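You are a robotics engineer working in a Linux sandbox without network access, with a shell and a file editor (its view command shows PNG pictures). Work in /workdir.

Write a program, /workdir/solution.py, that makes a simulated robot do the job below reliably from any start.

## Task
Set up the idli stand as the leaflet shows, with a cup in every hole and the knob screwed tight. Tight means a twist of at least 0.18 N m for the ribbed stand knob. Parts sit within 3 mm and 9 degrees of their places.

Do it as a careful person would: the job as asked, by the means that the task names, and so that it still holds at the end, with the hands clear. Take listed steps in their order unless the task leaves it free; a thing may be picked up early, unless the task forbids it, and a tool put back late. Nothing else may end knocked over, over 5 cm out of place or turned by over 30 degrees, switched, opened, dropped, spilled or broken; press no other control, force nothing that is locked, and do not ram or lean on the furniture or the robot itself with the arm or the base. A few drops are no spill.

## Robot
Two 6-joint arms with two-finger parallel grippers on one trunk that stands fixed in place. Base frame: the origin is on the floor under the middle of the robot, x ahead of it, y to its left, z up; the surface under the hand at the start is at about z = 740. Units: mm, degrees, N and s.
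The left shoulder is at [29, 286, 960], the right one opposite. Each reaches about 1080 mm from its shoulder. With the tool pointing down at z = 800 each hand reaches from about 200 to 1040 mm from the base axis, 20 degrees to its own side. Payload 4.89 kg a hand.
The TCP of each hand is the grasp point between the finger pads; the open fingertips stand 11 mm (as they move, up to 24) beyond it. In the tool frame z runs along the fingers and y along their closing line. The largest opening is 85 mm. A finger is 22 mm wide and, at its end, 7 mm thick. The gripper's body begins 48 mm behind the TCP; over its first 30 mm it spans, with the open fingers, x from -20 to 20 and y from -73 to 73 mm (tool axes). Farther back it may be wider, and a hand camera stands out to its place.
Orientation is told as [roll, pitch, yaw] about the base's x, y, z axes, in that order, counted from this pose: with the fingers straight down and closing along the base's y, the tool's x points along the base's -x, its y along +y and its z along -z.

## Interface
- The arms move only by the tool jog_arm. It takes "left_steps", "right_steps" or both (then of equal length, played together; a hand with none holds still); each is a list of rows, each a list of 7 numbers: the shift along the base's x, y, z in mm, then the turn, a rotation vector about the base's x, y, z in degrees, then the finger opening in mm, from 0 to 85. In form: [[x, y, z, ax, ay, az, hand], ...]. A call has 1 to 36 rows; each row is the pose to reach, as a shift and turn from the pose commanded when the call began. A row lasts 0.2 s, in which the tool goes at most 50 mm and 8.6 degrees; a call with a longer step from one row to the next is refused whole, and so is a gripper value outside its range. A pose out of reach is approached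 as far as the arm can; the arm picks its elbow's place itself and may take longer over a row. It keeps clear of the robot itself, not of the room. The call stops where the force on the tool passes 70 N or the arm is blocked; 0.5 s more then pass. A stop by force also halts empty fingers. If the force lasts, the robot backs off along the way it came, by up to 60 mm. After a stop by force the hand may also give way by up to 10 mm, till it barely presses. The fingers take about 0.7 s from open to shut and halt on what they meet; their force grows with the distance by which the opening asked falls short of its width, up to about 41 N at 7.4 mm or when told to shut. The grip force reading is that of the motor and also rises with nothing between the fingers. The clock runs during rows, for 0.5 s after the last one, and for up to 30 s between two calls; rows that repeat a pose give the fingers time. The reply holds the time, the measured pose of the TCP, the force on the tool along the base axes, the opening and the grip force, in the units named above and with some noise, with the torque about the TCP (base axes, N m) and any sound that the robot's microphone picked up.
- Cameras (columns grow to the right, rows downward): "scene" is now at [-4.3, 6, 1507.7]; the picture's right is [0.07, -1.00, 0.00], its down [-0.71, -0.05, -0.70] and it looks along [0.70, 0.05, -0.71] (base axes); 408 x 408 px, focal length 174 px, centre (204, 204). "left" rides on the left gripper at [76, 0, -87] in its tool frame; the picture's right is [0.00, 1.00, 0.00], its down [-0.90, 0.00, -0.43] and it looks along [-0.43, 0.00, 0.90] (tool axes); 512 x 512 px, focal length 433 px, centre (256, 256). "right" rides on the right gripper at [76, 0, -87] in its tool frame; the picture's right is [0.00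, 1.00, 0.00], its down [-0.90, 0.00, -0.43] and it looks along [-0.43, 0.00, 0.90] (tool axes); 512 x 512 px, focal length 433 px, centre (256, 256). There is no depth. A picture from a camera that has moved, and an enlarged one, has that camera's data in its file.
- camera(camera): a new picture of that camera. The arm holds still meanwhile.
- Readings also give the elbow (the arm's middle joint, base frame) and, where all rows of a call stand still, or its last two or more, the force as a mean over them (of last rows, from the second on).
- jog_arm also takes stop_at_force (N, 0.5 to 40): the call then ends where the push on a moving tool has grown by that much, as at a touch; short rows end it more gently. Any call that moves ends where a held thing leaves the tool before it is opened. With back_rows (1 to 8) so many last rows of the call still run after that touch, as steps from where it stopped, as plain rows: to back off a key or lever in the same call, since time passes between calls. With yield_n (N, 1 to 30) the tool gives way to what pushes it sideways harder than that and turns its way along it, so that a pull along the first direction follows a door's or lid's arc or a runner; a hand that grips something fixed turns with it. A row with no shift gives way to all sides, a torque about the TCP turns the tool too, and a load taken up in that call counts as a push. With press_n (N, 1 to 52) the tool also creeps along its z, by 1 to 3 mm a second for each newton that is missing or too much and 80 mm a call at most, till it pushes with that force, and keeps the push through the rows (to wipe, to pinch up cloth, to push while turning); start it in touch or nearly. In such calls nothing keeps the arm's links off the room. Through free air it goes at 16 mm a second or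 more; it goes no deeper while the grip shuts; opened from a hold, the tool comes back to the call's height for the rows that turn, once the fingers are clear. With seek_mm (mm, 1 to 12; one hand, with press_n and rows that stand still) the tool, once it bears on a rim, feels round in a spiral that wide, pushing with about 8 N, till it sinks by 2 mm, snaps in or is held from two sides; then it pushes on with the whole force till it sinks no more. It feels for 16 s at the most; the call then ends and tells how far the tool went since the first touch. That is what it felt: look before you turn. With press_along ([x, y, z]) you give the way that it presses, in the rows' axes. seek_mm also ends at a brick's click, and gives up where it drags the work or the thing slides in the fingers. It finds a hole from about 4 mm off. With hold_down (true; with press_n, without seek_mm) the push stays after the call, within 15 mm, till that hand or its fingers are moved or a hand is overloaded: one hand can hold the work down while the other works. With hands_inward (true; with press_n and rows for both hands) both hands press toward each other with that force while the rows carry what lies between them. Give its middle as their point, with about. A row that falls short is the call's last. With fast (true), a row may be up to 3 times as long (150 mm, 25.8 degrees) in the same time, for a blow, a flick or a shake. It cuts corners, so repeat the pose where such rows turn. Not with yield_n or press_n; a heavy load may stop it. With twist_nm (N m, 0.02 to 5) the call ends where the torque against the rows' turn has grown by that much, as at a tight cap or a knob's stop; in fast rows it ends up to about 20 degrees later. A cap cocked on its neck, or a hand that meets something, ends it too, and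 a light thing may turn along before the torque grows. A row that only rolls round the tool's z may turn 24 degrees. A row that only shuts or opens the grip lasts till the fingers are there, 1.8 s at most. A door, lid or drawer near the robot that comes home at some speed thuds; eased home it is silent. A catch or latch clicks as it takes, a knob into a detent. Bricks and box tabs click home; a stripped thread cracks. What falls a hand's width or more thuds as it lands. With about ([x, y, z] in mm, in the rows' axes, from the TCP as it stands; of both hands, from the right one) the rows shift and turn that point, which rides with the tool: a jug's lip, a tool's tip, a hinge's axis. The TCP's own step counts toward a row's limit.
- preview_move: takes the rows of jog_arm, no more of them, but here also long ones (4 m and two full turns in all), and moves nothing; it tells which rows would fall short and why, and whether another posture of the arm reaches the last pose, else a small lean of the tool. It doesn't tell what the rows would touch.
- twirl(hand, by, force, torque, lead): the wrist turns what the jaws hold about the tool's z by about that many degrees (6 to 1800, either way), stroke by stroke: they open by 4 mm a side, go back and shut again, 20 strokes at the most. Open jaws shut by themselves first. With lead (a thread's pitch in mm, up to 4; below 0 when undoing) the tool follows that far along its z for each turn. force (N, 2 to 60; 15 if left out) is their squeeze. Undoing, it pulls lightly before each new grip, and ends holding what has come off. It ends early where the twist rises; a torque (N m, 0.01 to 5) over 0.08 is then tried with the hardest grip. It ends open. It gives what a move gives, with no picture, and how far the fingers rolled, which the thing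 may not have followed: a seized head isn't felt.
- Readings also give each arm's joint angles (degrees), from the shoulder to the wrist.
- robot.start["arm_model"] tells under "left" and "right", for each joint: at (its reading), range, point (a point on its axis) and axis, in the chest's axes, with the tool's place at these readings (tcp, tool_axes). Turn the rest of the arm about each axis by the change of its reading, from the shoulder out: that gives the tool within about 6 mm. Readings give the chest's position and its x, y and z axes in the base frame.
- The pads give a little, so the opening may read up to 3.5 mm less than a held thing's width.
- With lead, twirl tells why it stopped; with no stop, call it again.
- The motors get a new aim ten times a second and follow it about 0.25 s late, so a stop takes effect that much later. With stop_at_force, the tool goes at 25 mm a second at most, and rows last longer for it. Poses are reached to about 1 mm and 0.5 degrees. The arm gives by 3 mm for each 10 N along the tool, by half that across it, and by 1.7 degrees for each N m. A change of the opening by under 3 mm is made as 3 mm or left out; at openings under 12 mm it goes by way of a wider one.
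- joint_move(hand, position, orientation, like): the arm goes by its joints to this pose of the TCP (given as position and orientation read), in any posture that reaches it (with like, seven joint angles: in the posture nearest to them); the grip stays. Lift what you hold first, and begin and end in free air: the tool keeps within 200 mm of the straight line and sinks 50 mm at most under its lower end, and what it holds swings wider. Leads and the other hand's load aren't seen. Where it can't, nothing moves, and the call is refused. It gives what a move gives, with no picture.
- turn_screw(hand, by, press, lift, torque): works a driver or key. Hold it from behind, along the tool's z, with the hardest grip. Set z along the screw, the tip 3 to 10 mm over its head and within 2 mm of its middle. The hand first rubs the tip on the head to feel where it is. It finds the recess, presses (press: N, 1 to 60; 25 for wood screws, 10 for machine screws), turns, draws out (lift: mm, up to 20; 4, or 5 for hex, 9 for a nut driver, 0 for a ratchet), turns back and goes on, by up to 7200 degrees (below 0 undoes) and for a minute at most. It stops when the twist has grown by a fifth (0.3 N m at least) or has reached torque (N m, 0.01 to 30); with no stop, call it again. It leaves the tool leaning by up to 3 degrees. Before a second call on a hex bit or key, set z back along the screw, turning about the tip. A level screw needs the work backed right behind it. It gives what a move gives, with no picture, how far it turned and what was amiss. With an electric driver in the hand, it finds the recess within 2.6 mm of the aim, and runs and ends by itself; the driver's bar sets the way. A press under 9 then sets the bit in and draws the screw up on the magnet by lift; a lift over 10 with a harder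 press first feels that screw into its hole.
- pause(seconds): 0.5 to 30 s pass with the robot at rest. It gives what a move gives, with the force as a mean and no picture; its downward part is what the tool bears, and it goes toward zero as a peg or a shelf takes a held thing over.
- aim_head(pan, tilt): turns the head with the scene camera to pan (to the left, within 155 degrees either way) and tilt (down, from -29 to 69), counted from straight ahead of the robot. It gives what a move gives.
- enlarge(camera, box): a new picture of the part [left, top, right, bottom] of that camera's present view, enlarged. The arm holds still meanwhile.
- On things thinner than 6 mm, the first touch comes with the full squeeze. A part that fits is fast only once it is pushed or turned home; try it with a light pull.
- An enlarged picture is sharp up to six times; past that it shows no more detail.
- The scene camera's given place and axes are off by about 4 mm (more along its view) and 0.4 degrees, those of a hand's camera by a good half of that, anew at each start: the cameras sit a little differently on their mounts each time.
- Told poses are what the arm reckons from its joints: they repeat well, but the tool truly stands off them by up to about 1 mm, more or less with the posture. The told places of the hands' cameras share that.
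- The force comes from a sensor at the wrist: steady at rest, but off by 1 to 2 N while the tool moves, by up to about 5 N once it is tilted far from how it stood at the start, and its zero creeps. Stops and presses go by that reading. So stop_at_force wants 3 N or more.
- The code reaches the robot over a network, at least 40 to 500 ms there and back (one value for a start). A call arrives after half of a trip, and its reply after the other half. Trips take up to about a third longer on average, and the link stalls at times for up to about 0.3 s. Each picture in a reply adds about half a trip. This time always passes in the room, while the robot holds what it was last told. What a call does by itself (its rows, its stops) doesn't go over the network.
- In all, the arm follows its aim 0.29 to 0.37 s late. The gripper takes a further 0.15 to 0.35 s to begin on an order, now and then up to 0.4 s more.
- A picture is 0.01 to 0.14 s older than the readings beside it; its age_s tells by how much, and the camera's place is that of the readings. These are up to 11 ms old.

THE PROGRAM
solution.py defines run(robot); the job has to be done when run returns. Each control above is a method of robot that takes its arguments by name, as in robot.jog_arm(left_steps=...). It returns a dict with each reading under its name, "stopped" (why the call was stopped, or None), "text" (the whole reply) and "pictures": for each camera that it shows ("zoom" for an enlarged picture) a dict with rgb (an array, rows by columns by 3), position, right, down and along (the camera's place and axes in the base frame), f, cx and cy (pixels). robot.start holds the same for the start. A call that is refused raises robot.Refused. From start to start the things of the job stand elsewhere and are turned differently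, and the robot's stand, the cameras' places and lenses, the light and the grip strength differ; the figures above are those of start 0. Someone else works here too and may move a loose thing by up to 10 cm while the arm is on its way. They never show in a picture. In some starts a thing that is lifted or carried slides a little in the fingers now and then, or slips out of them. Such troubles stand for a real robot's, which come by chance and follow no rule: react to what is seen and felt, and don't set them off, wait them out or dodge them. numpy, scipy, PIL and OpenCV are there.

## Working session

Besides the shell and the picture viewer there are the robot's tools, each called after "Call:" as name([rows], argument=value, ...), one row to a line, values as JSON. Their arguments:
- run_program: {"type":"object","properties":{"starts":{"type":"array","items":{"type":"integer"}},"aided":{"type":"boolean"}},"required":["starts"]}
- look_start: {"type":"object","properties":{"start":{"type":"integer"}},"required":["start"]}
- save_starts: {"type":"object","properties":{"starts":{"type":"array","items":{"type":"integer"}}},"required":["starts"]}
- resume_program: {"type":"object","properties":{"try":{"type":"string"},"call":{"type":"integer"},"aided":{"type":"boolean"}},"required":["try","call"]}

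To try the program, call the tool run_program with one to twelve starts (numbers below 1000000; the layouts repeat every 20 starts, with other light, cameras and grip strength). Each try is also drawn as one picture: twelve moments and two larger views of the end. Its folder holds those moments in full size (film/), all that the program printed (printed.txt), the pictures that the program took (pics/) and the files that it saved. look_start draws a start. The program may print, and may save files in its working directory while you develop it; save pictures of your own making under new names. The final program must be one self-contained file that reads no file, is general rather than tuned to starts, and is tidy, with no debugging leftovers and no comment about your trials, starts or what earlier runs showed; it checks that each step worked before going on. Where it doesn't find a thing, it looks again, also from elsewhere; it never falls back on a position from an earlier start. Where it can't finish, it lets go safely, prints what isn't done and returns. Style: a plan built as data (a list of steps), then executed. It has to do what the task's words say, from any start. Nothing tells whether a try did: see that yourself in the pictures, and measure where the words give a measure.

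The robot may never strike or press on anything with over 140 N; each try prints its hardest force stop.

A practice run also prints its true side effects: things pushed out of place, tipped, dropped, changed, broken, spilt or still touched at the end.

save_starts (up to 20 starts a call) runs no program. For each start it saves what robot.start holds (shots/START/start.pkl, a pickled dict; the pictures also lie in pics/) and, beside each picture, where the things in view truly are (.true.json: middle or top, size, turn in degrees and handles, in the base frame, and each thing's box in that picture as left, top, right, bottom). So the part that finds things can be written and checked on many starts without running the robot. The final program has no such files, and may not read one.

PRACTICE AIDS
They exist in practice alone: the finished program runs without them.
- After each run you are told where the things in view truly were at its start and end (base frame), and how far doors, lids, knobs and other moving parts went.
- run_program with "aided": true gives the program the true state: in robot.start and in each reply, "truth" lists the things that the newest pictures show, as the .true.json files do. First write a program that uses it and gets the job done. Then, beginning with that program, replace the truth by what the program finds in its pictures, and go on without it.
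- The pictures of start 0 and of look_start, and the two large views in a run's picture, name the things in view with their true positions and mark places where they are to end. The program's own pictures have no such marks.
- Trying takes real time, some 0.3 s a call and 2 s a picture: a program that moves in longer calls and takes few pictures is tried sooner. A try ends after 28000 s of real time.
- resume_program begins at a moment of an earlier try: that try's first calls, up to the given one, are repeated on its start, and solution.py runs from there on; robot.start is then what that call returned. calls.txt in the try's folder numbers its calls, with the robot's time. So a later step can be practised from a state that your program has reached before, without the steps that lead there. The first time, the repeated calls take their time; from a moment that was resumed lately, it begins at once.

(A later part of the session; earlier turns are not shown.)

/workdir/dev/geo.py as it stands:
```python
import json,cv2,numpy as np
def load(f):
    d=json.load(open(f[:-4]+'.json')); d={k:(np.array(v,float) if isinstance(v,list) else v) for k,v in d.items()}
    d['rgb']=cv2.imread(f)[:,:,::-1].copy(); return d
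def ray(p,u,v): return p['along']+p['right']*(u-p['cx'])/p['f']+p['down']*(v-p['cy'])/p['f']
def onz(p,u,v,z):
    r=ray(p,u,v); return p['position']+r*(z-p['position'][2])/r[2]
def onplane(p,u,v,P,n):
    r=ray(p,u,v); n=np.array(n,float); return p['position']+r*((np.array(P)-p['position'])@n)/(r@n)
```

```bash
cd /workdir && cat dev/debug.py dev/lib.py dev/build.sh dev/mont.py; ls runs; nproc; free -g
```

```text
# ======== development harness (not part of the final program) ========
import time as _time, traceback as _tb
np.set_printoptions(precision=1, suppress=True, linewidth=200)
_LOG = open("log.txt", "w"); _S = {"truth": [], "n": 0, "t": 0, "pic": 0}
def log(*a): print(f"[{_S['n']} t{_S['t']:.0f}]", *a, file=_LOG, flush=True)
class _Spy:
    def __init__(s, r): s._r = r; s.start = r.start; s.Refused = r.Refused
    def __getattr__(s, name):
        f = getattr(s._r, name)
        def call(**kw):
            r = f(**kw); _S["n"] += 1; _S["t"] = r.get("time_s", _S["t"])
            if "truth" in r and r["pictures"]: _S["truth"] = r["truth"]["things"] if isinstance(r["truth"], dict) else r["truth"]
            h = kw.get("hand") or ("left" if "left_steps" in kw else "right")
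            for l in r["text"].split("\n"):
                if name in ("jog_arm", "twirl") and not l.startswith(("left_", "right_", "time", "chest", "head", "right joints", "left joints", "truth")) and l.strip():
                    log("   >", l.replace("the force on the tool changed by as much as was asked; the commanded pose now lies on the row's line, as far along as the tool got", "touch")[:200], r[h + "_position"], "F", r[h + "_force"], "M", r[h + "_moment"], "w", r[h + "_width"])
            return r
        return call
def _true(p):
    T = [t for t in _S["truth"] if p.kind in t["name"]]
    if not T: return ""
    t = min(T, key=lambda t: np.linalg.norm(np.array(t["centre"]) - p.middle))
    if np.linalg.norm(np.array(t["centre"]) - p.middle) > 30: return ""
    return f"err {p.middle - t['centre']} tilt {t['tilt']}" + (f" dyaw {wrap(p.yaw - t['yaw'], 90):.1f}" if p.kind in ("plate", "foot") else "")
def _d(p): return f"{p.kind} {p.pos} y{p.yaw:.1f} tilt{p.tilt:.1f} s{p.score:.2f} {_true(p)}"
def _wrap(owner, name, after=None, before=None):
    f = owner[name] if isinstance(owner, dict) else getattr(owner, name)
    def g(*a, **k):
        b = before(*a, **k) if before else None
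        r = f(*a, **k)
        if after: after(r, b, *a, **k)
        return r
    if isinstance(owner, dict): owner[name] = g
    else: setattr(owner, name, g)
_wrap(globals(), "locate", lambda r, b, v, p, s: (_S.update(fit=r), _overlay("loc_" + p.kind), log("  locate", _d(r), "moved", r.pos - p.pos)))
_wrap(globals(), "rod_turn", lambda r, b, v, st, l: log("  rod", np.round(r, 2), _true(replace(st, rot=turn("z", r[0])))))
_wrap(globals(), "calibrate", lambda r, b, *a: log("  mount", r[0][:3], np.degrees(r[0][3:]) * 10, _d(r[1])))
_wrap(globals(), "find_stand", lambda r, b, *a: log("  find_stand", _d(r)))
_wrap(globals(), "detect", lambda r, b, *a: log("  detect", " ".join(f"{p.kind[0]}({p.pos[0]:.0f},{p.pos[1]:.0f}){p.score:.2f}" for p in r)))
_refine = refine
def refine(views, part, doubt, frame=np.eye(3)):
    _S["fit"] = r = _refine(views, part, doubt, frame); _S["from"] = part; _S["view"] = views[0]
    return r
def _overlay(tag):
    v, p = _S["view"], _S["fit"]
    im = cv2.resize(v.rgb[:, :, ::-1].astype(np.uint8), None, fx=1.5, fy=1.5, interpolation=cv2.INTER_CUBIC)
    for u in v.project(v.edges(p)[0]): cv2.circle(im, tuple(int(round(x)) for x in ((u + .5) * 1.5 - .5)), 1, (0, 0, 255), -1)
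    cv2.imwrite(f"o{_S['n']:03d}_{tag}.jpg", im, [1, 80])
    v = copy(v); v.rgb = v.rgb.astype(np.uint8); v.smooth = None; v.tones = {}
    import pickle
    def plain(o): return (type(o).__name__, {k: ([plain(x) for x in w] if k in ("screens", "load") else w) for k, w in vars(o).items()})
    pickle.dump((plain(v), plain(p)), open(f"o{_S['n']:03d}_{tag}.pkl", "wb"))
def _logged(owner, name, text):
    f = getattr(owner, name)
    def g(self, *a, **k):
        old = copy(self)
        try: return f(self, *a, **k)
        finally:
            log("  " + name, text(old, self, *a, **k))
            if name != "lower": _overlay(name[:6])
    setattr(owner, name, g)
_logged(Job, "follow_stand", lambda o, s, *a: f"{_d(_S['fit'])} moved {_S['fit'].pos[:2] - o.stand.pos[:2]}")
_logged(Job, "check_seated", lambda o, s, v, p, *a: f"{_d(_S['fit'])} off {_S['fit'].middle - s.stand.carry(p).middle}")
_logged(Arm, "measure_held", lambda o, s, v: f"{_d(_S['fit'])} slid {turn('z', -bearing(-s.pose.rot[:,0])) @ (_S['fit'].middle - s.pose.carry(o.held).middle)} w{s.width}")
_logged(Job, "lower", lambda o, s, arm, seat: f"over seat {arm.pose.carry(arm.held).pos - seat.pos}" if arm.held else "lost")
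_wrap(Job, "take", before=lambda s, g, seat: log(" take", g.arm.hand, g.part.kind, g.part.pos, f"score {g.score:.1f} lean {180 - g.tool.tilt:.0f} yaw {bearing(-g.tool.rot[:, 0]):.0f}"))
_wrap(Job, "perform", before=lambda s, step: log("STEP", step.name, f"cpu {_time.process_time():.0f}"))
_init = Trouble.__init__
def _t(self, *a): _init(self, *a); log("TROUBLE", *a)
Trouble.__init__ = _t
_run = run
def run(robot):
    t = _time.time()
    try: _run(_Spy(robot))
    except Exception: log(_tb.format_exc()); raise
    log("END real", round(_time.time() - t), "cpu", round(_time.process_time()))
import glob,json,pickle,sys,os,time
for _f in sorted(glob.glob('/workdir/dev/p[0-9]_*.py')): exec(compile(open(_f).read(),_f,'exec'))
from geo import load
np.set_printoptions(precision=2,suppress=True,linewidth=170)
CAMERA_AT=np.array([76.,0,-87]); CAMERA_AXES=np.column_stack([[0,1,0],[-.902,0,-.431],[-.431,0,.902]])
def handview(p,m=np.zeros(6),w=85,extra=()):
    A=np.column_stack([p['right'],p['down'],p['along']]); R=A@CAMERA_AXES.T
    return View(p,m,[Fingers(p['position']-R@CAMERA_AT,R,w),*extra])
def draw(v,parts,k=1,txt=True):
    im=cv2.resize(v.rgb[:,:,::-1].astype(np.uint8),None,fx=k,fy=k,interpolation=cv2.INTER_CUBIC)
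    for p in parts:
        for u in v.project(v.edges(p)[0]): cv2.circle(im,tuple(int(round(x)) for x in ((u+.5)*k-.5)),1 if k>1 else 0,(0,0,255),-1)
        if txt: cv2.putText(im,f'{p.kind[:2]}{p.score:.2f}',tuple(int(x*k) for x in v.project(p.pos)),0,.4,(0,255,255),1)
    return im
def grid(ims,cols,out='/workdir/view/a.jpg',size=None):
    if size: ims=[cv2.resize(i,(size,size),interpolation=cv2.INTER_AREA) for i in ims]
    ims=list(ims)
    while len(ims)%cols: ims.append(ims[0]*0)
    cv2.imwrite(out,np.vstack([np.hstack(ims[i:i+cols]) for i in range(0,len(ims),cols)]),[1,88])
#!/bin/bash
cd /workdir
if [ "$1" = final ]; then cat dev/p[0-9]_*.py > solution.py; else cat dev/p[0-9]_*.py dev/debug.py > solution.py; fi
python3 -m py_compile solution.py && wc -l solution.py; rm -rf __pycache__
import sys,cv2,numpy as np,os
# mont.py out cols size files...
out,cols,size=sys.argv[1],int(sys.argv[2]),int(sys.argv[3])
ims=[]
for f in sys.argv[4:]:
    im=cv2.imread(f); im=cv2.resize(im,(size,size),interpolation=cv2.INTER_AREA if im.shape[0]>size else cv2.INTER_CUBIC)
    cv2.putText(im,os.path.basename(f)[:-4],(3,14),0,0.5,(0,255,255),1); ims.append(im)
while len(ims)%cols: ims.append(np.zeros_like(ims[0]))
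cv2.imwrite(out,np.vstack([np.hstack(ims[i:i+cols]) for i in range(0,len(ims),cols)]))
002_start1
003_start0
004_start0
005_start0
006_start0
007_start0
008_start0
009_start11
009_start15
009_start16
009_start2
009_start5
009_start8
010_start0
010_start6
011_start0
012_start0
012_start15
012_start6
2
               total        used        free      shared  buff/cache   available
Mem:               3           0           3           0           0           3
Swap:              0           0           0
```

```bash
cd /workdir && ls runs/012_start6 | head -100; cat runs/012_start6/log.txt | cut -c1-230 | head -120
```

```text
calls.txt
film
film.png
log.txt
o018_loc_plate.jpg
o018_loc_plate.pkl
o027_loc_cup.jpg
o027_loc_cup.pkl
o043_loc_cup.jpg
o043_loc_cup.pkl
o048_follow.jpg
o048_follow.pkl
o057_loc_knob.jpg
o057_loc_knob.pkl
o057_loc_spacer.jpg
o057_loc_spacer.pkl
o064_follow.jpg
o064_follow.pkl
o064_measur.jpg
o064_measur.pkl
o149_loc_knob.jpg
o149_loc_knob.pkl
o149_loc_spacer.jpg
o149_loc_spacer.pkl
o156_follow.jpg
o156_follow.pkl
o156_measur.jpg
o156_measur.pkl
o188_measur.jpg
o188_measur.pkl
o246_loc_knob.jpg
o246_loc_knob.pkl
o246_loc_spacer.jpg
o246_loc_spacer.pkl
o253_follow.jpg
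o253_follow.pkl
o253_measur.jpg
o253_measur.pkl
o285_measur.jpg
o285_measur.pkl
o343_loc_knob.jpg
o343_loc_knob.pkl
o343_loc_spacer.jpg
o343_loc_spacer.pkl
o350_follow.jpg
o350_follow.pkl
o350_measur.jpg
o350_measur.pkl
o382_measur.jpg
o382_measur.pkl
o440_loc_knob.jpg
o440_loc_knob.pkl
o440_loc_spacer.jpg
o440_loc_spacer.pkl
o447_follow.jpg
o447_follow.pkl
o447_measur.jpg
o447_measur.pkl
o479_measur.jpg
o479_measur.pkl
o537_loc_knob.jpg
o537_loc_knob.pkl
o537_loc_spacer.jpg
o537_loc_spacer.pkl
o544_follow.jpg
o544_follow.pkl
o544_measur.jpg
o544_measur.pkl
pics
printed.txt
solution.py
[0 t0] STEP find the foot and its rod cpu 1
[9 t8]   find_stand foot [813.1 173.7 740. ] y0.0 tilt0.0 s0.51 err [9.1 1.7 0.5] tilt 0 dyaw 14.0
[9 t8]   detect p(680,353)0.67 p(678,536)0.63 p(865,353)0.63 c(807,-244)0.59 c(739,21)0.57 c(634,-231)0.56 c(640,-144)0.55 c(720,-163)0.55 c(825,15)0.55 c(720,-238)0.55 c(652,28)0.55 c(813,-69)0.54 c(646,-58)0.54 c(923,-67)0.51 c(
[18 t32]   locate plate [670.7 351.2 740.2] y-0.1 tilt0.0 s0.66 err [-0.3  0.2 -3.8] tilt 0 dyaw -0.1 moved [-8.9 -1.7 -3.8]
[18 t32]   locate plate [671.6 352.1 740. ] y-0.1 tilt0.0 s0.69 err [ 0.6  1.1 -4. ] tilt 0 dyaw -0.1 moved [-8.  -0.8 -4. ]
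[18 t32]   locate plate [671.3 353.2 740. ] y-0.2 tilt0.0 s0.69 err [ 0.3  2.2 -4. ] tilt 0 dyaw -0.2 moved [-8.3  0.4 -4. ]
[18 t32]   locate plate [674.  352.3 740. ] y-0.0 tilt0.0 s0.64 err [ 3.   1.3 -4. ] tilt 0 dyaw -0.0 moved [-5.6 -0.6 -4. ]
[18 t32]   mount [ 0.4  0.8 -4.1] [-0.3 -0.  -0.4] plate [670.7 352.3 744. ] y0.2 tilt0.0 s0.67 err [-0.3  1.3  0. ] tilt 0 dyaw 0.2
[27 t57]   locate cup [ 619.6 -230.3  746.3] y0.0 tilt0.0 s0.62 err [-2.4 -0.3  2.3] tilt 0 moved [-5.5  1.2  2.3]
[27 t57]   locate cup [ 620.5 -231.2  745.9] y0.0 tilt0.0 s0.55 err [-1.5 -1.2  1.9] tilt 0 moved [-4.6  0.3  1.9]
[27 t57]   locate cup [ 621.4 -230.5  745.9] y0.0 tilt0.0 s0.67 err [-0.6 -0.5  1.9] tilt 0 moved [-3.8  1.   1.9]
[27 t57]   locate cup [ 619.  -231.   745.4] y0.0 tilt0.0 s0.62 err [-3.  -1.   1.4] tilt 0 moved [-6.1  0.5  1.4]
[27 t57] TROUBLE the pictures of the cup disagree
[35 t65]   find_stand foot [804.  173.4 740. ] y0.0 tilt0.0 s0.69 err [0.  1.4 0.5] tilt 0 dyaw 14.0
[35 t65]   detect p(671,352)0.67 p(670,536)0.63 p(856,353)0.63 c(798,-245)0.59 c(730,21)0.57 c(625,-231)0.56 c(817,14)0.55 c(712,-164)0.55 c(631,-145)0.55 c(643,27)0.55 c(711,-238)0.55 c(804,-70)0.54 c(638,-59)0.53 c(914,-68)0.51 
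[43 t88]   locate cup [ 619.7 -230.   746.3] y0.0 tilt0.0 s0.61 err [-2.3 -0.   2.3] tilt 0 moved [-5.   1.3  2.3]
[43 t88]   locate cup [ 620.4 -231.1  745.5] y0.0 tilt0.0 s0.57 err [-1.6 -1.1  1.5] tilt 0 moved [-4.3  0.3  1.5]
[43 t88]   locate cup [ 621.3 -230.4  745.9] y0.0 tilt0.0 s0.67 err [-0.7 -0.4  1.9] tilt 0 moved [-3.3  1.   1.9]
[43 t88]   locate cup [ 619.3 -231.   745.5] y0.0 tilt0.0 s0.63 err [-2.7 -1.   1.5] tilt 0 moved [-5.4  0.4  1.5]
[43 t88]   mount [ 0.5 -0.3  1.6] [0.8 0.7 0.6] cup [ 620.5 -230.2  744. ] y0.0 tilt0.0 s0.56 err [-1.5 -0.2  0. ] tilt 0
[48 t104]   follow_stand foot [802.2 173.9 740.4] y0.0 tilt0.0 s0.51 err [-1.8  1.9  0.9] tilt 0 dyaw 14.0 moved [ 0.2 -0. ]
[54 t111]   rod [-13.5   1.2] err [-1.8  1.9  0.9] tilt 0 dyaw 0.5
[54 t111] STEP slide spacer 1 down the rod cpu 16
[54 t111]  take left spacer [807.3 533.4 744. ] score 17.0 lean 37 yaw 20
[57 t117]   locate spacer [808.2 531.3 744.9] y0.0 tilt0.0 s0.56 err [-1.8  0.3  0.9] tilt 0 moved [ 0.9 -2.   0.9]
[57 t117]   locate knob [817.2 534.4 738. ] y0.0 tilt0.0 s0.14  moved [ 9.8  1.1 -6. ]
[64 t128]   follow_stand foot [801.1 173.6 738.5] y-13.5 tilt0.0 s0.36 err [-2.9  1.6 -1. ] tilt 0 dyaw 0.5 moved [-3.1  0.1]
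[64 t128]   measure_held spacer [805.6 174.  914.8] y-23.3 tilt0.5 s0.62 err [-0.3  1.   0.8] tilt 0 slid [1.6 0.6 1.1] w22.7
[66 t132]    > stopped in row 9 (left hand): touch [789.8, 173.8, 917.7] F [1.2, 1.4, -1.7] M [-0.22, 0.0, -0.17] w 22.7
[68 t134]    > stopped in row 3 (left hand): touch [788.9, 174.3, 919.2] F [2.0, 0.0, -0.6] M [-0.24, -0.13, -0.16] w 22.7
[70 t137]    > stopped in row 3 (left hand): touch [789.1, 174.1, 918.4] F [1.0, 1.2, -1.7] M [-0.18, 0.02, -0.14] w 22.7
[72 t139]    > stopped in row 3 (left hand): touch [787.9, 174.4, 919.5] F [3.3, 0.2, -1.5] M [-0.16, -0.06, -0.12] w 22.7
[74 t141]    > stopped in row 3 (left hand): touch [788.0, 174.0, 917.6] F [2.7, 0.9, -1.3] M [-0.14, -0.12, -0.09] w 22.7
[76 t144]    > stopped in row 6 (left hand): touch [789.9, 173.8, 903.9] F [3.1, 0.0, -1.6] M [-0.26, -0.07, -0.21] w 22.7
[78 t146]    > stopped in row 4 (left hand): touch [789.8, 173.8, 896.4] F [4.0, 0.3, -1.0] M [-0.17, -0.05, -0.13] w 22.7
[80 t149]    > stopped in row 5 (left hand): touch [790.5, 173.6, 885.6] F [3.6, 1.1, -2.0] M [-0.21, -0.01, -0.15] w 22.7
[82 t151]    > stopped in row 3 (left hand): touch [790.5, 173.6, 887.7] F [3.4, 1.2, -1.9] M [-0.15, -0.05, -0.1] w 22.7
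[85 t158]    > stopped in row 3 (left hand): touch [791.1, 173.4, 788.5] F [1.0, 1.1, -1.2] M [-0.17, 0.04, -0.13] w 22.7
[87 t161]    > stopped in row 4 (left hand): touch [787.6, 174.1, 788.4] F [1.8, 1.1, -0.8] M [-0.18, 0.0, -0.13] w 22.7
[89 t163]    > stopped in row 3 (left hand): touch [786.5, 173.0, 789.6] F [1.3, 1.1, -1.4] M [-0.17, 0.05, -0.12] w 22.7
[92 t166]    > stopped in row 5 (left hand): touch [788.2, 171.7, 787.6] F [1.0, 1.6, -1.0] M [-0.17, 0.06, -0.13] w 22.4
[94 t169]    > stopped in row 4 (left hand): touch [789.2, 171.4, 787.8] F [0.9, 1.3, -1.6] M [-0.18, 0.0, -0.13] w 22.4
[96 t176]    > heard: thud [790.8, 173.5, 908.0] F [0.3, 2.2, -4.2] M [-0.21, 0.05, -0.13] w 5.6
[96 t176]    > stopped in row 26 (left hand): the held thing left the tool; the commanded pose is now the measured one [790.8, 173.5, 908.0] F [0.3, 2.2, -4.2] M [-0.21, 0.05, -0.13] w 5.6
[96 t176] TROUBLE the spacer has slipped out of the left hand
[96 t176]   lower lost
[104 t185]   find_stand foot [799.4 174.3 740. ] y-13.5 tilt0.0 s0.71 err [-2.6  2.3  0.5] tilt 0 dyaw 0.5
[104 t185]   detect p(669,353)0.67 p(667,536)0.63 p(854,353)0.63 c(796,-244)0.60 c(728,21)0.57 c(623,-231)0.56 c(815,15)0.55 c(629,-144)0.55 c(641,27)0.55 c(709,-164)0.55 c(709,-238)0.55 c(634,-58)0.54 c(802,-69)0.53 c(912,-67)0.5
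[106 t194]   detect 
[108 t198]   detect 
[110 t202]   detect 
[112 t207]   detect 
[115 t213]   detect 
[118 t217]   detect 
[120 t223]   detect 
[122 t228]   detect 
[124 t233]   detect 
[127 t240]   detect 
[130 t245]   detect 
[132 t250]   detect 
[135 t262]   detect 
[137 t267]   detect 
[139 t272]   detect 
[141 t279]   detect 
[143 t283]   detect 
[145 t287]   detect 
[145 t287]  take left spacer [927. 494. 744.] score 17.0 lean 37 yaw 10
[149 t299]   locate spacer [925.9 492.  744.5] y0.0 tilt0.0 s0.53 err [-2.1  1.   0.5] tilt 0 moved [-1.1 -2.1  0.5]
[149 t299]   locate knob [927.5 488.6 725.9] y0.0 tilt0.0 s0.10  moved [  0.5  -5.4 -18.1]
[156 t311]   follow_stand foot [799.1 174.1 738.5] y-13.5 tilt0.0 s0.42 err [-2.9  2.1 -1. ] tilt 0 dyaw 0.5 moved [-0.3 -0.2]
[156 t311]   measure_held spacer [798.8 175.  916.3] y-13.4 tilt1.3 s0.62 err [-0.9  1.   1.3] tilt 1 slid [-0.   0.6  1.8] w22.4
[158 t314]    > stopped in row 9 (left hand): touch [788.9, 173.7, 917.9] F [1.5, 2.1, -1.1] M [-0.21, -0.14, -0.16] w 22.4
[160 t317]    > stopped in row 3 (left hand): touch [789.1, 174.2, 917.8] F [2.3, -0.5, -0.8] M [-0.21, -0.12, -0.15] w 22.4
[162 t319]    > stopped in row 3 (left hand): touch [789.9, 173.7, 917.4] F [1.3, 1.1, -1.5] M [-0.17, 0.06, -0.13] w 22.4
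[164 t321]    > stopped in row 3 (left hand): touch [787.7, 174.4, 919.3] F [2.0, -1.4, -1.2] M [-0.23, -0.16, -0.14] w 22.4
[166 t323]    > stopped in row 3 (left hand): touch [787.0, 174.3, 919.4] F [3.2, -0.6, -1.5] M [-0.2, -0.04, -0.14] w 22.4
[168 t326]    > stopped in row 4 (left hand): touch [789.1, 174.2, 917.6] F [1.1, 1.1, -1.4] M [-0.18, -0.02, -0.14] w 22.4
[170 t328]    > stopped in row 3 (left hand): touch [788.4, 173.9, 918.7] F [1.6, 2.1, -0.7] M [-0.2, 0.01, -0.16] w 22.4
[172 t334]    > stopped in row 25 (left hand): touch [790.6, 174.5, 811.1] F [0.9, 1.6, -0.5] M [-0.21, 0.0, -0.18] w 22.4
[174 t336]    > stopped in row 3 (left hand): touch [789.4, 175.4, 811.1] F [1.2, 0.6, -0.8] M [-0.19, -0.07, -0.15] w 22.4
[176 t339]    > stopped in row 3 (left hand): touch [787.7, 176.6, 811.2] F [1.4, 1.1, -1.4] M [-0.22, -0.04, -0.15] w 22.4
[178 t341]    > stopped in row 3 (left hand): touch [786.4, 175.3, 811.3] F [1.3, 1.8, -1.0] M [-0.18, -0.04, -0.14] w 22.4
[180 t343]    > stopped in row 3 (left hand): touch [786.0, 174.0, 810.9] F [1.1, 1.8, -0.6] M [-0.16, -0.07, -0.14] w 22.4
[182 t345]    > stopped in row 3 (left hand): touch [786.9, 172.1, 811.1] F [0.5, 1.2, -0.7] M [-0.13, -0.03, -0.12] w 22.4
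[184 t348]    > stopped in row 3 (left hand): touch [788.5, 172.1, 811.1] F [-1.3, 2.3, -0.3] M [-0.18, 0.08, -0.16] w 22.4
[186 t355] TROUBLE the spacer does not find its seat
[186 t355]   lower over seat [  1.2  -1.8 165.6]
[188 t359]   measure_held spacer [924.9 491.3 783.5] y6.4 tilt0.7 s0.61 err [-1.1  0.5  1.5] tilt 1 slid [-0.8  0.   0.4] w22.4
[191 t364]    > stopped in row 5 (left hand): touch [916.1, 488.2, 779.0] F [-0.5, 1.5, 0.0] M [-0.2, -0.06, -0.18] w 22.4
[191 t364]   lower over seat [-0.3 -0.2  1.8]
[201 t376]   find_stand foot [797.4 173.  740. ] y-13.5 tilt0.0 s0.70 err [-1.6  2.   0.5] tilt 0 dyaw 0.5
[201 t376]   detect p(669,353)0.67 p(667,536)0.63 p(854,353)0.63 c(796,-244)0.60 c(728,21)0.57 c(623,-231)0.56 c(815,15)0.56 c(709,-164)0.55 c(629,-144)0.55 c(641,27)0.55 c(709,-238)0.55 c(634,-58)0.54 c(802,-69)0.53 c(912,-67)0.5
[203 t386]   detect 
[205 t390]   detect 
[207 t394]   detect 
[209 t399]   detect 
[212 t405]   detect 
[215 t410]   detect 
[217 t416]   detect 
[219 t421]   detect 
[221 t426]   detect 
[224 t433]   detect 
[227 t438]   detect 
[229 t443]   detect 
[232 t455]   detect 
[234 t460]   detect 
[236 t466]   detect 
[238 t473]   detect 
[240 t476]   detect 
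[242 t480]   detect 
[242 t480]  take left spacer [925.8 493.8 744. ] score 17.0 lean 37 yaw 10
[246 t493]   locate spacer [925.2 491.8 744.7] y0.0 tilt0.0 s0.54 err [-1.8  0.8  0.7] tilt 0 moved [-0.7 -2.   0.7]
[246 t493]   locate knob [925.7 495.3 726.6] y0.0 tilt0.0 s0.10  moved [ -0.2   1.6 -17.4]
[253 t505]   follow_stand foot [797.1 172.9 738.5] y-13.5 tilt0.0 s0.43 err [-1.9  1.9 -1. ] tilt 0 dyaw 0.5 moved [-0.3 -0.2]
[253 t505]   measure_held spacer [799.5 173.8 915.9] y-13.4 tilt0.4 s0.60 err [-0.4  1.8  0.9] tilt 0 slid [2.4 0.7 1.5] w22.7
[255 t509]    > stopped in row 9 (left hand): touch [784.8, 172.7, 918.3] F [1.6, 1.4, -1.8] M [-0.22, 0.03, -0.18] w 22.7
[257 t511]    > stopped in row 5 (left hand): touch [786.0, 172.6, 909.0] F [2.7, -0.3, -2.3] M [-0.2, 0.0, -0.16] w 22.7
[259 t514]    > stopped in row 8 (left hand): touch [786.4, 172.7, 885.3] F [2.7, -1.6, -1.6] M [-0.16, 0.03, -0.19] w 22.7
[261 t517]    > stopped in row 4 (left hand): touch [786.2, 172.9, 881.2] F [2.6, -1.2, -2.1] M [-0.19, 0.0, -0.17] w 22.7
[263 t522]    > stopped in row 17 (left hand): touch [786.7, 172.7, 811.5] F [0.8, 1.6, -0.3] M [-0.22, 0.04, -0.19] w 22.7
```

```bash
cd /workdir && cat runs/012_start15/log.txt | cut -c1-230 | head -90; cat shots/6/pics/000_scene.true.json | head -60
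```

```text
[0 t0] STEP find the foot and its rod cpu 1
[9 t9]   find_stand foot [843.4  91.  740. ] y0.0 tilt0.0 s0.54 err [ 9.4 -4.   0.5] tilt 0 dyaw 15.0
[9 t9]   detect p(661,301)0.61 p(848,294)0.59 p(668,485)0.59 c(747,-53)0.61 c(827,-154)0.61 c(834,-53)0.61 c(747,-312)0.60 c(660,-139)0.60 c(747,-139)0.59 c(660,-52)0.58 c(660,-225)0.58 c(834,-226)0.58 c(660,-312)0.56 c(943,-200)0
[17 t35]   locate plate [662.1 488.4 740. ] y-2.1 tilt0.0 s0.65 err [ 2.1  1.4 -4. ] tilt 0 dyaw -0.1 moved [-6.3  3.3 -4. ]
[17 t35]   locate plate [661.  490.5 739.9] y-2.1 tilt0.0 s0.68 err [ 1.   3.5 -4.1] tilt 0 dyaw -0.1 moved [-7.4  5.4 -4.1]
[17 t35]   locate plate [659.  489.9 740.1] y-2.1 tilt0.0 s0.67 err [-1.   2.9 -3.9] tilt 0 dyaw -0.1 moved [-9.4  4.8 -3.9]
[17 t35]   locate plate [662.4 490.8 741.3] y-2.2 tilt0.0 s0.65 err [ 2.4  3.8 -2.7] tilt 0 dyaw -0.2 moved [-5.9  5.6 -2.7]
[17 t35]   mount [-1.1  1.1 -4.1] [ 0.8 -0.3  0.4] plate [660.4 488.9 744. ] y-2.1 tilt0.0 s0.59 err [0.4 1.9 0. ] tilt 0 dyaw -0.1
[26 t62]   locate cup [ 649.4 -306.6  744.6] y0.0 tilt0.0 s0.59 err [-2.6 -0.6  0.6] tilt 0 moved [-2.4  1.4  0.6]
[26 t62]   locate cup [ 652.1 -307.9  744.5] y0.0 tilt0.0 s0.50 err [ 0.1 -1.9  0.5] tilt 0 moved [0.2 0.1 0.5]
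[26 t62]   locate cup [ 653.7 -305.3  744.6] y0.0 tilt0.0 s0.61 err [1.7 0.7 0.6] tilt 0 moved [1.8 2.8 0.6]
[26 t62]   locate cup [ 651.6 -307.5  744.8] y0.0 tilt0.0 s0.57 err [-0.4 -1.5  0.8] tilt 0 moved [-0.2  0.5  0.8]
[26 t62]   mount [ 2.  -0.5 -0.1] [0.9 0.4 0.4] cup [ 651.4 -305.6  744. ] y0.0 tilt0.0 s0.56 err [-0.6  0.4  0. ] tilt 0
[31 t79]   follow_stand foot [833.2  96.9 741.5] y0.0 tilt0.0 s0.39 err [-0.8  1.9  2. ] tilt 0 dyaw 15.0 moved [-1.9  0.9]
[37 t88]   rod [-15.5   1.3] err [-0.8  1.9  2. ] tilt 0 dyaw -0.5
[37 t88] STEP slide spacer 1 down the rod cpu 10
[37 t88]  take left spacer [816.6 448.6 744. ] score 17.0 lean 37 yaw 10
[40 t95]   locate spacer [813.5 446.9 744.7] y0.0 tilt0.0 s0.55 err [-0.5  1.9  0.7] tilt 0 moved [-3.1 -1.6  0.7]
[40 t95]   locate knob [819.3 444.8 736.5] y0.0 tilt0.0 s0.14  moved [ 2.7 -3.8 -7.5]
[47 t108]   follow_stand foot [831.9  97.8 741.1] y-15.5 tilt0.0 s0.44 err [-2.1  2.8  1.6] tilt 0 dyaw -0.5 moved [-2.9  0.9]
[47 t108]   measure_held spacer [835.4  98.3 915.1] y-25.3 tilt0.4 s0.54 err [-0.6  2.2  1.1] tilt 0 slid [0.8 1.5 0.6] w22.9
[49 t114]    > stopped in row 17 (left hand): touch [822.1, 99.3, 878.4] F [3.6, -0.7, 2.4] M [0.15, 0.28, 0.09] w 22.9
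[51 t117]    > stopped in row 4 (left hand): touch [821.7, 99.4, 876.3] F [3.2, -1.3, 1.9] M [0.18, 0.32, 0.09] w 22.9
[53 t120]    > stopped in row 5 (left hand): touch [821.8, 99.2, 867.0] F [3.9, -0.4, 2.6] M [0.12, 0.3, 0.05] w 22.9
[55 t123]    > stopped in row 5 (left hand): touch [822.3, 98.4, 856.8] F [1.4, 0.0, 2.9] M [0.1, 0.33, 0.03] w 22.9
[57 t126]    > stopped in row 3 (left hand): touch [821.0, 99.5, 856.1] F [3.4, 0.0, 2.2] M [0.08, 0.23, 0.03] w 22.9
[59 t128]    > stopped in row 3 (left hand): touch [820.3, 98.5, 856.2] F [3.7, -0.2, 1.9] M [0.09, 0.25, 0.04] w 22.9
[61 t131]    > stopped in row 3 (left hand): touch [822.0, 98.7, 858.5] F [3.6, -0.2, 2.0] M [0.13, 0.3, 0.05] w 22.9
[63 t133]    > stopped in row 3 (left hand): touch [821.8, 99.3, 859.4] F [3.3, 1.3, 2.7] M [0.09, 0.23, 0.07] w 22.9
[65 t137]    > stopped in row 6 (left hand): touch [822.3, 98.4, 844.2] F [1.1, -0.8, 2.4] M [0.17, 0.29, 0.07] w 22.9
[67 t139]    > stopped in row 4 (left hand): touch [820.6, 102.1, 842.9] F [3.7, -0.3, 1.8] M [0.1, 0.26, 0.04] w 22.9
[69 t142]    > stopped in row 3 (left hand): touch [820.8, 100.7, 843.5] F [3.7, 1.1, 1.6] M [0.12, 0.3, 0.05] w 22.9
[71 t145]    > stopped in row 3 (left hand): touch [820.8, 100.9, 843.8] F [1.0, 0.2, 2.7] M [0.11, 0.3, 0.03] w 22.9
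[73 t148]    > stopped in row 3 (left hand): touch [820.5, 98.7, 846.2] F [2.9, 1.6, 1.6] M [0.12, 0.28, 0.08] w 22.9
[75 t150]    > stopped in row 3 (left hand): touch [820.5, 97.3, 846.9] F [3.7, 0.0, 2.2] M [0.1, 0.31, 0.02] w 22.9
[77 t155]    > heard: thud [820.3, 97.6, 903.0] F [-0.3, 0.6, 0.5] M [0.16, 0.35, 0.08] w 8.1
[77 t155]    > stopped in row 13 (left hand): the held thing left the tool; the commanded pose is now the measured one [820.3, 97.6, 903.0] F [-0.3, 0.6, 0.5] M [0.16, 0.35, 0.08] w 8.1
[77 t155] TROUBLE the spacer has slipped out of the left hand
[77 t155]   lower lost
[85 t166]   find_stand foot [831.6  95.5 740. ] y-15.5 tilt0.0 s0.51 err [0.6 1.5 0.5] tilt 0 dyaw -0.5
[85 t166]   detect p(653,306)0.61 p(840,299)0.59 p(660,490)0.59 c(739,-48)0.62 c(826,-48)0.61 c(738,-307)0.61 c(652,-134)0.60 c(819,-149)0.60 c(739,-134)0.59 c(826,-221)0.58 c(652,-220)0.58 c(652,-47)0.58 c(651,-307)0.56 c(935,-19
[87 t176]   detect 
[90 t181]   detect 
[92 t187]   detect 
[94 t192]   detect 
[96 t199]   detect 
[98 t204]   detect 
[101 t214]   detect 
[103 t222]   detect 
[105 t228]   detect 
[108 t235]   detect 
[110 t243]   detect 
[112 t250]   detect 
[115 t263]   detect 
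[117 t268]   detect 
[119 t274]   detect 
[121 t282]   detect 
[123 t286]   detect 
[125 t291]   detect 
[125 t291]  take left spacer [1000.1  341.5  740. ] score 16.8 lean 37 yaw -20
[129 t306]   locate spacer [994.  341.5 740.9] y0.0 tilt0.0 s0.54 err [-1.   2.5  0.9] tilt 0 moved [-6.2  0.1  0.9]
[129 t306]   locate knob [1004.6  340.4  732.8] y0.0 tilt0.0 s0.13  moved [ 4.4 -1.1 -7.2]
[136 t318]   follow_stand foot [828.9  97.3 741.1] y-15.5 tilt0.0 s0.54 err [-2.1  3.3  1.6] tilt 0 dyaw -0.5 moved [-2.7  1.7]
[136 t318]   measure_held spacer [832.8  97.2 914.9] y4.6 tilt0.7 s0.53 err [-0.3  2.2  0.9] tilt 0 slid [1.4 1.5 0.7] w22.9
[138 t324]    > stopped in row 17 (left hand): touch [817.6, 99.1, 873.2] F [3.2, -0.7, 2.4] M [0.13, 0.2, 0.07] w 22.9
[140 t327]    > stopped in row 4 (left hand): touch [817.7, 99.2, 868.0] F [3.5, -0.7, 3.2] M [0.16, 0.32, 0.06] w 22.9
[142 t330]    > stopped in row 5 (left hand): touch [817.9, 98.9, 861.0] F [0.7, -0.6, 3.0] M [0.14, 0.31, 0.06] w 22.9
[144 t333]    > stopped in row 3 (left hand): touch [816.7, 99.4, 861.1] F [3.5, -0.6, 2.3] M [0.1, 0.27, 0.04] w 22.9
[146 t336]    > stopped in row 4 (left hand): touch [816.9, 99.7, 858.9] F [3.9, -0.8, 2.5] M [0.13, 0.34, 0.05] w 22.9
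[148 t338]    > stopped in row 3 (left hand): touch [816.9, 99.7, 860.7] F [3.8, -0.8, 2.3] M [0.15, 0.35, 0.05] w 22.9
[150 t341]    > stopped in row 4 (left hand): touch [817.4, 99.9, 854.6] F [0.6, -0.9, 3.2] M [0.12, 0.35, 0.05] w 22.9
[152 t346]    > stopped in row 12 (left hand): touch [818.4, 99.6, 811.1] F [0.3, -0.3, 5.2] M [0.13, 0.38, 0.06] w 22.9
[154 t348]    > stopped in row 3 (left hand): touch [818.0, 100.5, 811.0] F [0.6, -0.8, 4.9] M [0.07, 0.37, 0.0] w 22.9
[156 t351]    > stopped in row 3 (left hand): touch [816.2, 101.5, 811.0] F [0.9, -1.3, 4.6] M [0.16, 0.36, 0.07] w 22.9
[158 t354]    > stopped in row 3 (left hand): touch [814.8, 100.6, 811.0] F [1.1, 0.0, 4.6] M [0.09, 0.31, 0.02] w 22.9
[160 t356]    > stopped in row 3 (left hand): touch [814.8, 99.3, 811.0] F [0.3, 2.4, 4.7] M [0.14, 0.34, 0.06] w 22.9
[162 t359]    > stopped in row 3 (left hand): touch [814.5, 98.8, 810.9] F [1.0, 0.5, 4.3] M [0.09, 0.36, 0.03] w 22.9
[164 t362]    > stopped in row 3 (left hand): touch [816.9, 97.4, 811.0] F [0.3, 2.4, 4.9] M [0.2, 0.33, 0.08] w 22.9
[166 t369] TROUBLE the spacer does not find its seat
[166 t369]   lower over seat [  1.3  -1.9 163.3]
[168 t374]   measure_held spacer [993.4 342.4 780.7] y14.3 tilt0.9 s0.49 err [-0.4  2.4  1.7] tilt 0 slid [-0.8  0.2  0.5] w22.9
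[171 t380]    > stopped in row 5 (left hand): touch [982.0, 340.8, 775.0] F [0.8, -0.3, 5.2] M [0.08, 0.5, 0.05] w 22.9
[171 t380]   lower over seat [ 0.  -0.3  1.1]
[181 t394]   find_stand foot [829.6  94.4 740. ] y-15.5 tilt0.0 s0.51 err [0.6 1.4 0.5] tilt 0 dyaw -1.5
[181 t394]   detect p(653,306)0.61 p(840,299)0.59 p(660,490)0.59 c(739,-48)0.62 c(826,-48)0.61 c(652,-134)0.61 c(738,-307)0.60 c(819,-149)0.60 c(739,-134)0.59 c(651,-220)0.58 c(652,-47)0.58 c(826,-221)0.58 c(652,-307)0.56 c(935,-1
[183 t405]   detect 
[186 t410]   detect 
[188 t417]   detect 
[190 t423]   detect 
[192 t429]   detect 
{"time_s": 0.0, "things": [{"name": "idli stand foot", "centre": [804.0, 172.0, 821.0], "size": [124.0, 124.0, 163.0], "yaw": 76.0, "tilt": 0, "foot_top_z": [740.0, 903.0], "box": [198, 179, 217, 206]}, {"name": "black spacer", "centre": [928.0, 491.0, 756.0], "size": [23.0, 23.0, 24.0], "yaw": -159.0, "tilt": 0, "foot_top_z": [744.0, 768.0]}, {"name": "four-hole steamer plate", "centre": [671.0, 535.0, 755.0], "size": [152.0, 152.0, 22.0], "yaw": -90.0, "tilt": 0, "foot_top_z": [744.0, 766.0], "box": [133, 197, 158, 214]}, {"name": "idli cup", "centre": [642.0, 27.0, 757.0], "size": [52.0, 52.0, 26.0], "yaw": -94.0, "tilt": 0, "foot_top_z": [744.0, 770.0], "box": [222, 215, 232, 224]}, {"name": "idli cup", "centre": [635.0, -59.0, 757.0], "size": [52.0, 52.0, 26.0], "yaw": -94.0, "tilt": 0, "foot_top_z": [744.0, 770.0], "box": [237, 219, 247, 228]}, {"name": "idli cup", "centre": [628.0, -145.0, 757.0], "size": [52.0, 52.0, 26.0], "yaw": -94.0, "tilt": 0, "foot_top_z": [744.0, 770.0], "box": [253, 222, 263, 231]}, {"name": "idli cup", "centre": [622.0, -230.0, 757.0], "size": [52.0, 52.0, 26.0], "yaw": -94.0, "tilt": 0, "foot_top_z": [744.0, 770.0], "box": [269, 225, 280, 235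]}, {"name": "black spacer", "centre": [810.0, 531.0, 756.0], "size": [23.0, 23.0, 24.0], "yaw": -168.0, "tilt": 0, "foot_top_z": [744.0, 768.0]}, {"name": "four-hole steamer plate", "centre": [671.0, 351.0, 755.0], "size": [152.0, 152.0, 22.0], "yaw": -90.0, "tilt": 0, "foot_top_z": [744.0, 766.0], "box": [161, 201, 186, 219]}, {"name": "idli cup", "centre": [727.0, 20.0, 757.0], "size": [52.0, 52.0, 26.0], "yaw": -94.0, "tilt": 0, "foot_top_z": [744.0, 770.0], "box": [225, 205, 234, 213]}, {"name": "idli cup", "centre": [800.0, -71.0, 757.0], "size": [52.0, 52.0, 26.0], "yaw": -19.0, "tilt": 0, "foot_top_z": [744.0, 770.0], "box": [241, 199, 250, 207]}, {"name": "idli cup", "centre": [965.0, -186.0, 753.0], "size": [52.0, 52.0, 26.0], "yaw": -20.0, "tilt": 0, "foot_top_z": [740.0, 766.0], "box": [260, 186, 268, 193]}, {"name": "idli cup", "centre": [708.0, -237.0, 757.0], "size": [52.0, 52.0, 26.0], "yaw": -94.0, "tilt": 0, "foot_top_z": [744.0, 770.0], "box": [270, 214, 280, 223]}, {"name": "four-hole steamer plate", "centre": [855.0, 351.0, 755.0], "size": [152.0, 152.0, 22.0], "yaw": -90.0, "tilt": 0, "foot_top_z": [744.0, 766.0], "box": [172, 184, 194, 198]}, {"name": "idli cup", "centre": [813.0, 14.0, 757.0], "size": [52.0, 52.0, 26.0], "yaw": -94.0, "tilt": 0, "foot_top_z": [744.0, 770.0], "box": [228, 196, 236, 204]}, {"name": "idli cup", "centre": [908.0, -68.0, 753.0], "size": [52.0, 52.0, 26.0], "yaw": -70.0, "tilt": 0, "foot_top_z": [740.0, 766.0], "box": [242, 189, 250, 196]}]}
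```

```bash
cd /workdir && python3 dev/mont.py view/a.jpg 3 600 runs/012_start6/o048_follow.jpg runs/012_start6/o064_follow.jpg runs/012_start6/o064_measur.jpg runs/012_start15/o031_follow.jpg runs/012_start15/o047_follow.jpg runs/012_start15/o047_measur.jpg; ls runs/012_start6/pics | head -40; ls runs/012_start0
```

```text
000_left.json
000_left.png
000_right.json
000_right.png
000_scene.json
000_scene.png
007_scene.json
007_scene.png
008_zoom.json
008_zoom.png
009_zoom.json
009_zoom.png
010_zoom.json
010_zoom.png
013_zoom.json
013_zoom.png
015_zoom.json
015_zoom.png
019_zoom.json
019_zoom.png
022_zoom.json
022_zoom.png
026_zoom.json
026_zoom.png
029_zoom.json
029_zoom.png
031_zoom.json
031_zoom.png
034_zoom.json
034_zoom.png
040_scene.json
040_scene.png
041_zoom.json
041_zoom.png
042_zoom.json
042_zoom.png
043_zoom.json
043_zoom.png
046_zoom.json
046_zoom.png
calls.txt
film
film.png
log.txt
o017_loc_plate.jpg
o017_loc_plate.pkl
o026_loc_cup.jpg
o026_loc_cup.pkl
o042_loc_cup.jpg
o042_loc_cup.pkl
o058_loc_cup.jpg
o058_loc_cup.pkl
o074_loc_cup.jpg
o074_loc_cup.pkl
o090_loc_cup.jpg
o090_loc_cup.pkl
o095_follow.jpg
o095_follow.pkl
o104_loc_knob.jpg
o104_loc_knob.pkl
o104_loc_spacer.jpg
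o104_loc_spacer.pkl
o111_follow.jpg
o111_follow.pkl
o111_measur.jpg
o111_measur.pkl
o117_check_.jpg
o117_check_.pkl
o117_follow.jpg
o117_follow.pkl
o120_loc_plate.jpg
o120_loc_plate.pkl
o127_follow.jpg
o127_follow.pkl
o127_measur.jpg
o127_measur.pkl
o129_measur.jpg
o129_measur.pkl
o131_measur.jpg
o131_measur.pkl
o133_measur.jpg
o133_measur.pkl
o135_measur.jpg
o135_measur.pkl
o137_measur.jpg
o137_measur.pkl
pics
printed.txt
solution.py
```

View /workdir/view/a.jpg

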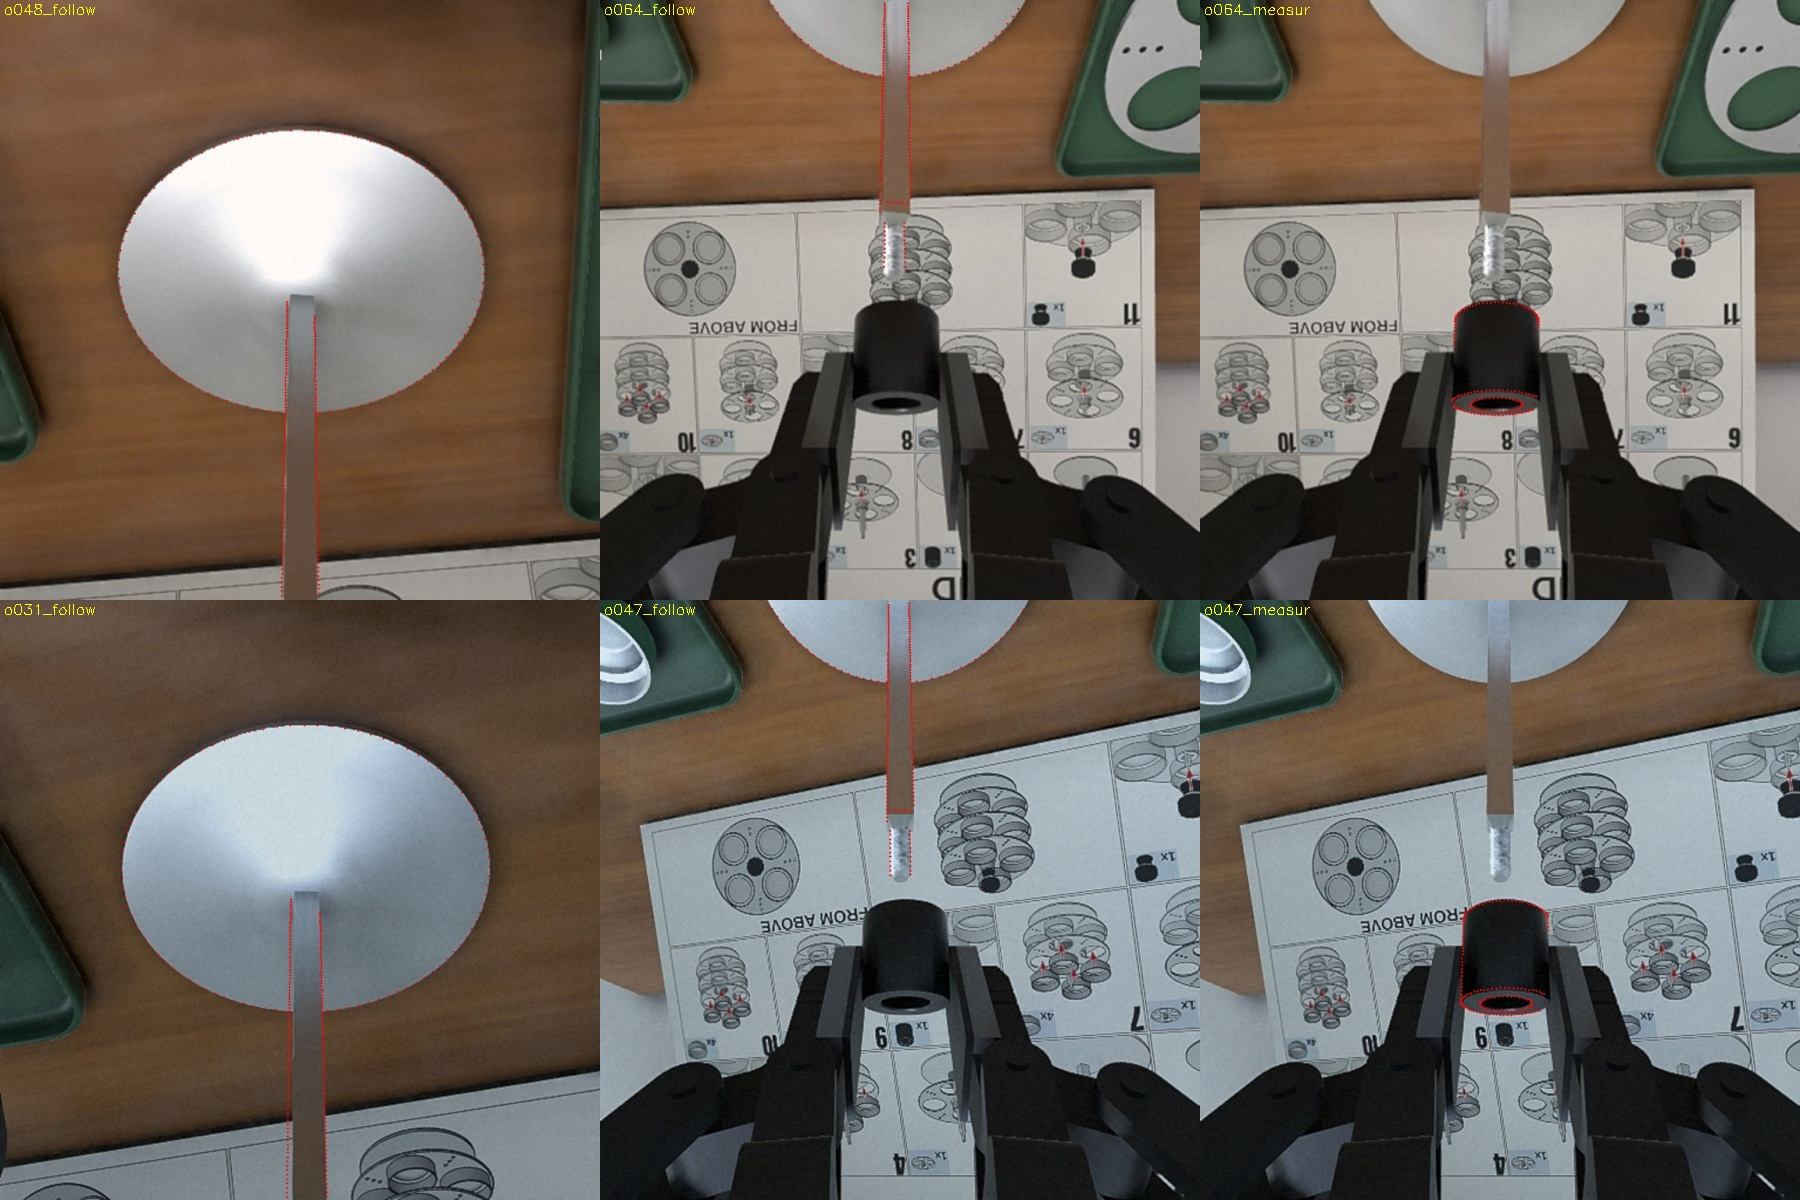

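```bash
cd /workdir && python3 dev/mont.py view/a.jpg 3 600 runs/012_start0/o120_loc_plate.jpg runs/012_start0/o127_follow.jpg runs/012_start0/o127_measur.jpg runs/012_start0/o129_measur.jpg runs/012_start0/o117_check_.jpg runs/012_start0/o026_loc_cup.jpg; sed -n '/STEP slide spacer 1/,$p' runs/012_start0/log.txt | cut -c1-200 | head -50; sed -n 55,75p runs/012_start6/calls.txt | cut -c1-400
```

```text
[101 t259] STEP slide spacer 1 down the rod cpu 32
[101 t259]  take left spacer [753.9 437.9 744. ] score 17.0 lean 37 yaw 10
[104 t267]   locate spacer [754.5 436.3 744.7] y0.0 tilt0.0 s0.56 err [-0.5 -0.7  0.7] tilt 0 moved [ 0.6 -1.6  0.7]
[104 t267]   locate knob [762.6 437.4 738.9] y0.0 tilt0.0 s0.12  moved [ 8.7 -0.5 -5.1]
[111 t281]   follow_stand foot [734.2  50.4 740.6] y-12.0 tilt0.0 s0.44 err [-0.8  0.4  1.1] tilt 0 dyaw 0.0 moved [-1.5 -0.4]
[111 t281]   measure_held spacer [736.   51.5 915.2] y-32.1 tilt1.0 s0.50 err [-0.2  0.5  1.2] tilt 0 slid [ 0.7 -0.6  0.6] w22.4
[114 t293]    > stopped in row 6 (left hand): touch [724.6, 54.8, 788.0] F [-0.2, -0.2, 2.3] M [-0.02, 0.08, -0.02] w 22.4
[114 t293]   lower over seat [ 0.5 -0.   1.1]
[117 t296]   follow_stand foot [734.1  50.9 740.6] y-12.0 tilt0.0 s0.54 err [-0.9  0.9  1.1] tilt 0 dyaw 0.0 moved [-0.1  0.6]
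[117 t296]   check_seated spacer [734.5  50.8 752.4] y-32.0 tilt0.1 s0.54 err [ 0.5 -0.2  0.4] tilt 0 off [ 0.4 -0.2 -0.2]
[117 t296] STEP slide plate 1 down the rod cpu 34
[117 t296]  take left plate [616.7 439.8 744. ] score 16.8 lean 37 yaw 10
[120 t304]   locate plate [618.3 439.7 744.2] y0.4 tilt0.0 s0.61 err [ 0.3 -0.3  0.2] tilt 0 dyaw 0.4 moved [ 1.5 -0.1  0.2]
[127 t319]   follow_stand foot [733.9  49.6 740.6] y-12.0 tilt0.0 s0.59 err [-1.1 -0.4  1.1] tilt 0 dyaw 0.0 moved [-0.2 -1.3]
[127 t319] TROUBLE the plate does not show in the left hand
[127 t319]   measure_held plate [733.2  48.6 916.2] y-11.5 tilt0.6 s0.19 err [ 0.3 -2.4  2.2] tilt 1 dyaw -4.5 slid [-0.4 -2.6  2.3] w21.1
[129 t325] TROUBLE the plate does not show in the left hand
[129 t325]   measure_held plate [616.9 439.5 779.6] y-11.6 tilt0.1 s0.17 err [-0.  -0.5  0.6] tilt 0 dyaw -8.6 slid [-0.6 -0.6 -4.7] w20.8
[131 t328] TROUBLE the plate does not show in the left hand
[131 t328]   measure_held plate [618.1 438.9 779.6] y-11.5 tilt0.2 s0.17 err [ 0.2 -0.1  0.6] tilt 0 dyaw -8.5 slid [-0.7 -0.6 -4.7] w20.8
[133 t332] TROUBLE the plate does not show in the left hand
[133 t332]   measure_held plate [617.2 439.  779.9] y-11.7 tilt0.2 s0.17 err [-0.8 -0.   0.9] tilt 0 dyaw -8.7 slid [-0.8 -0.6 -4.6] w20.8
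[135 t335] TROUBLE the plate does not show in the left hand
[135 t335]   measure_held plate [617.4 439.5 779.3] y-11.6 tilt0.2 s0.17 err [-0.6 -0.5  1.3] tilt 0 dyaw -8.6 slid [-0.8 -0.6 -4.6] w20.8
[137 t338] TROUBLE the plate does not show in the left hand
[137 t338]   measure_held plate [617.4 439.5 779.3] y-11.6 tilt0.2 s0.17 err [-0.5 -0.5  1.3] tilt 0 dyaw -8.6 slid [-0.7 -0.5 -4.7] w20.8
[137 t338] END real 399 cpu 38
55 113.5 s jog_arm
56 117.4 s jog_arm
57 117.5 s enlarge
58 118.9 s jog_arm
59 121.1 s jog_arm
60 122.8 s jog_arm
61 123.8 s jog_arm
62 127.7 s jog_arm
63 128.5 s jog_arm
64 128.6 s enlarge
65 129.9 s jog_arm
66 132.3 s jog_arm
67 133.3 s jog_arm
68 134.4 s jog_arm
69 135.5 s jog_arm
70 136.7 s jog_arm
71 137.7 s jog_arm
72 138.9 s jog_arm
73 139.9 s jog_arm
74 141.2 s jog_arm
75 142.2 s jog_arm
```

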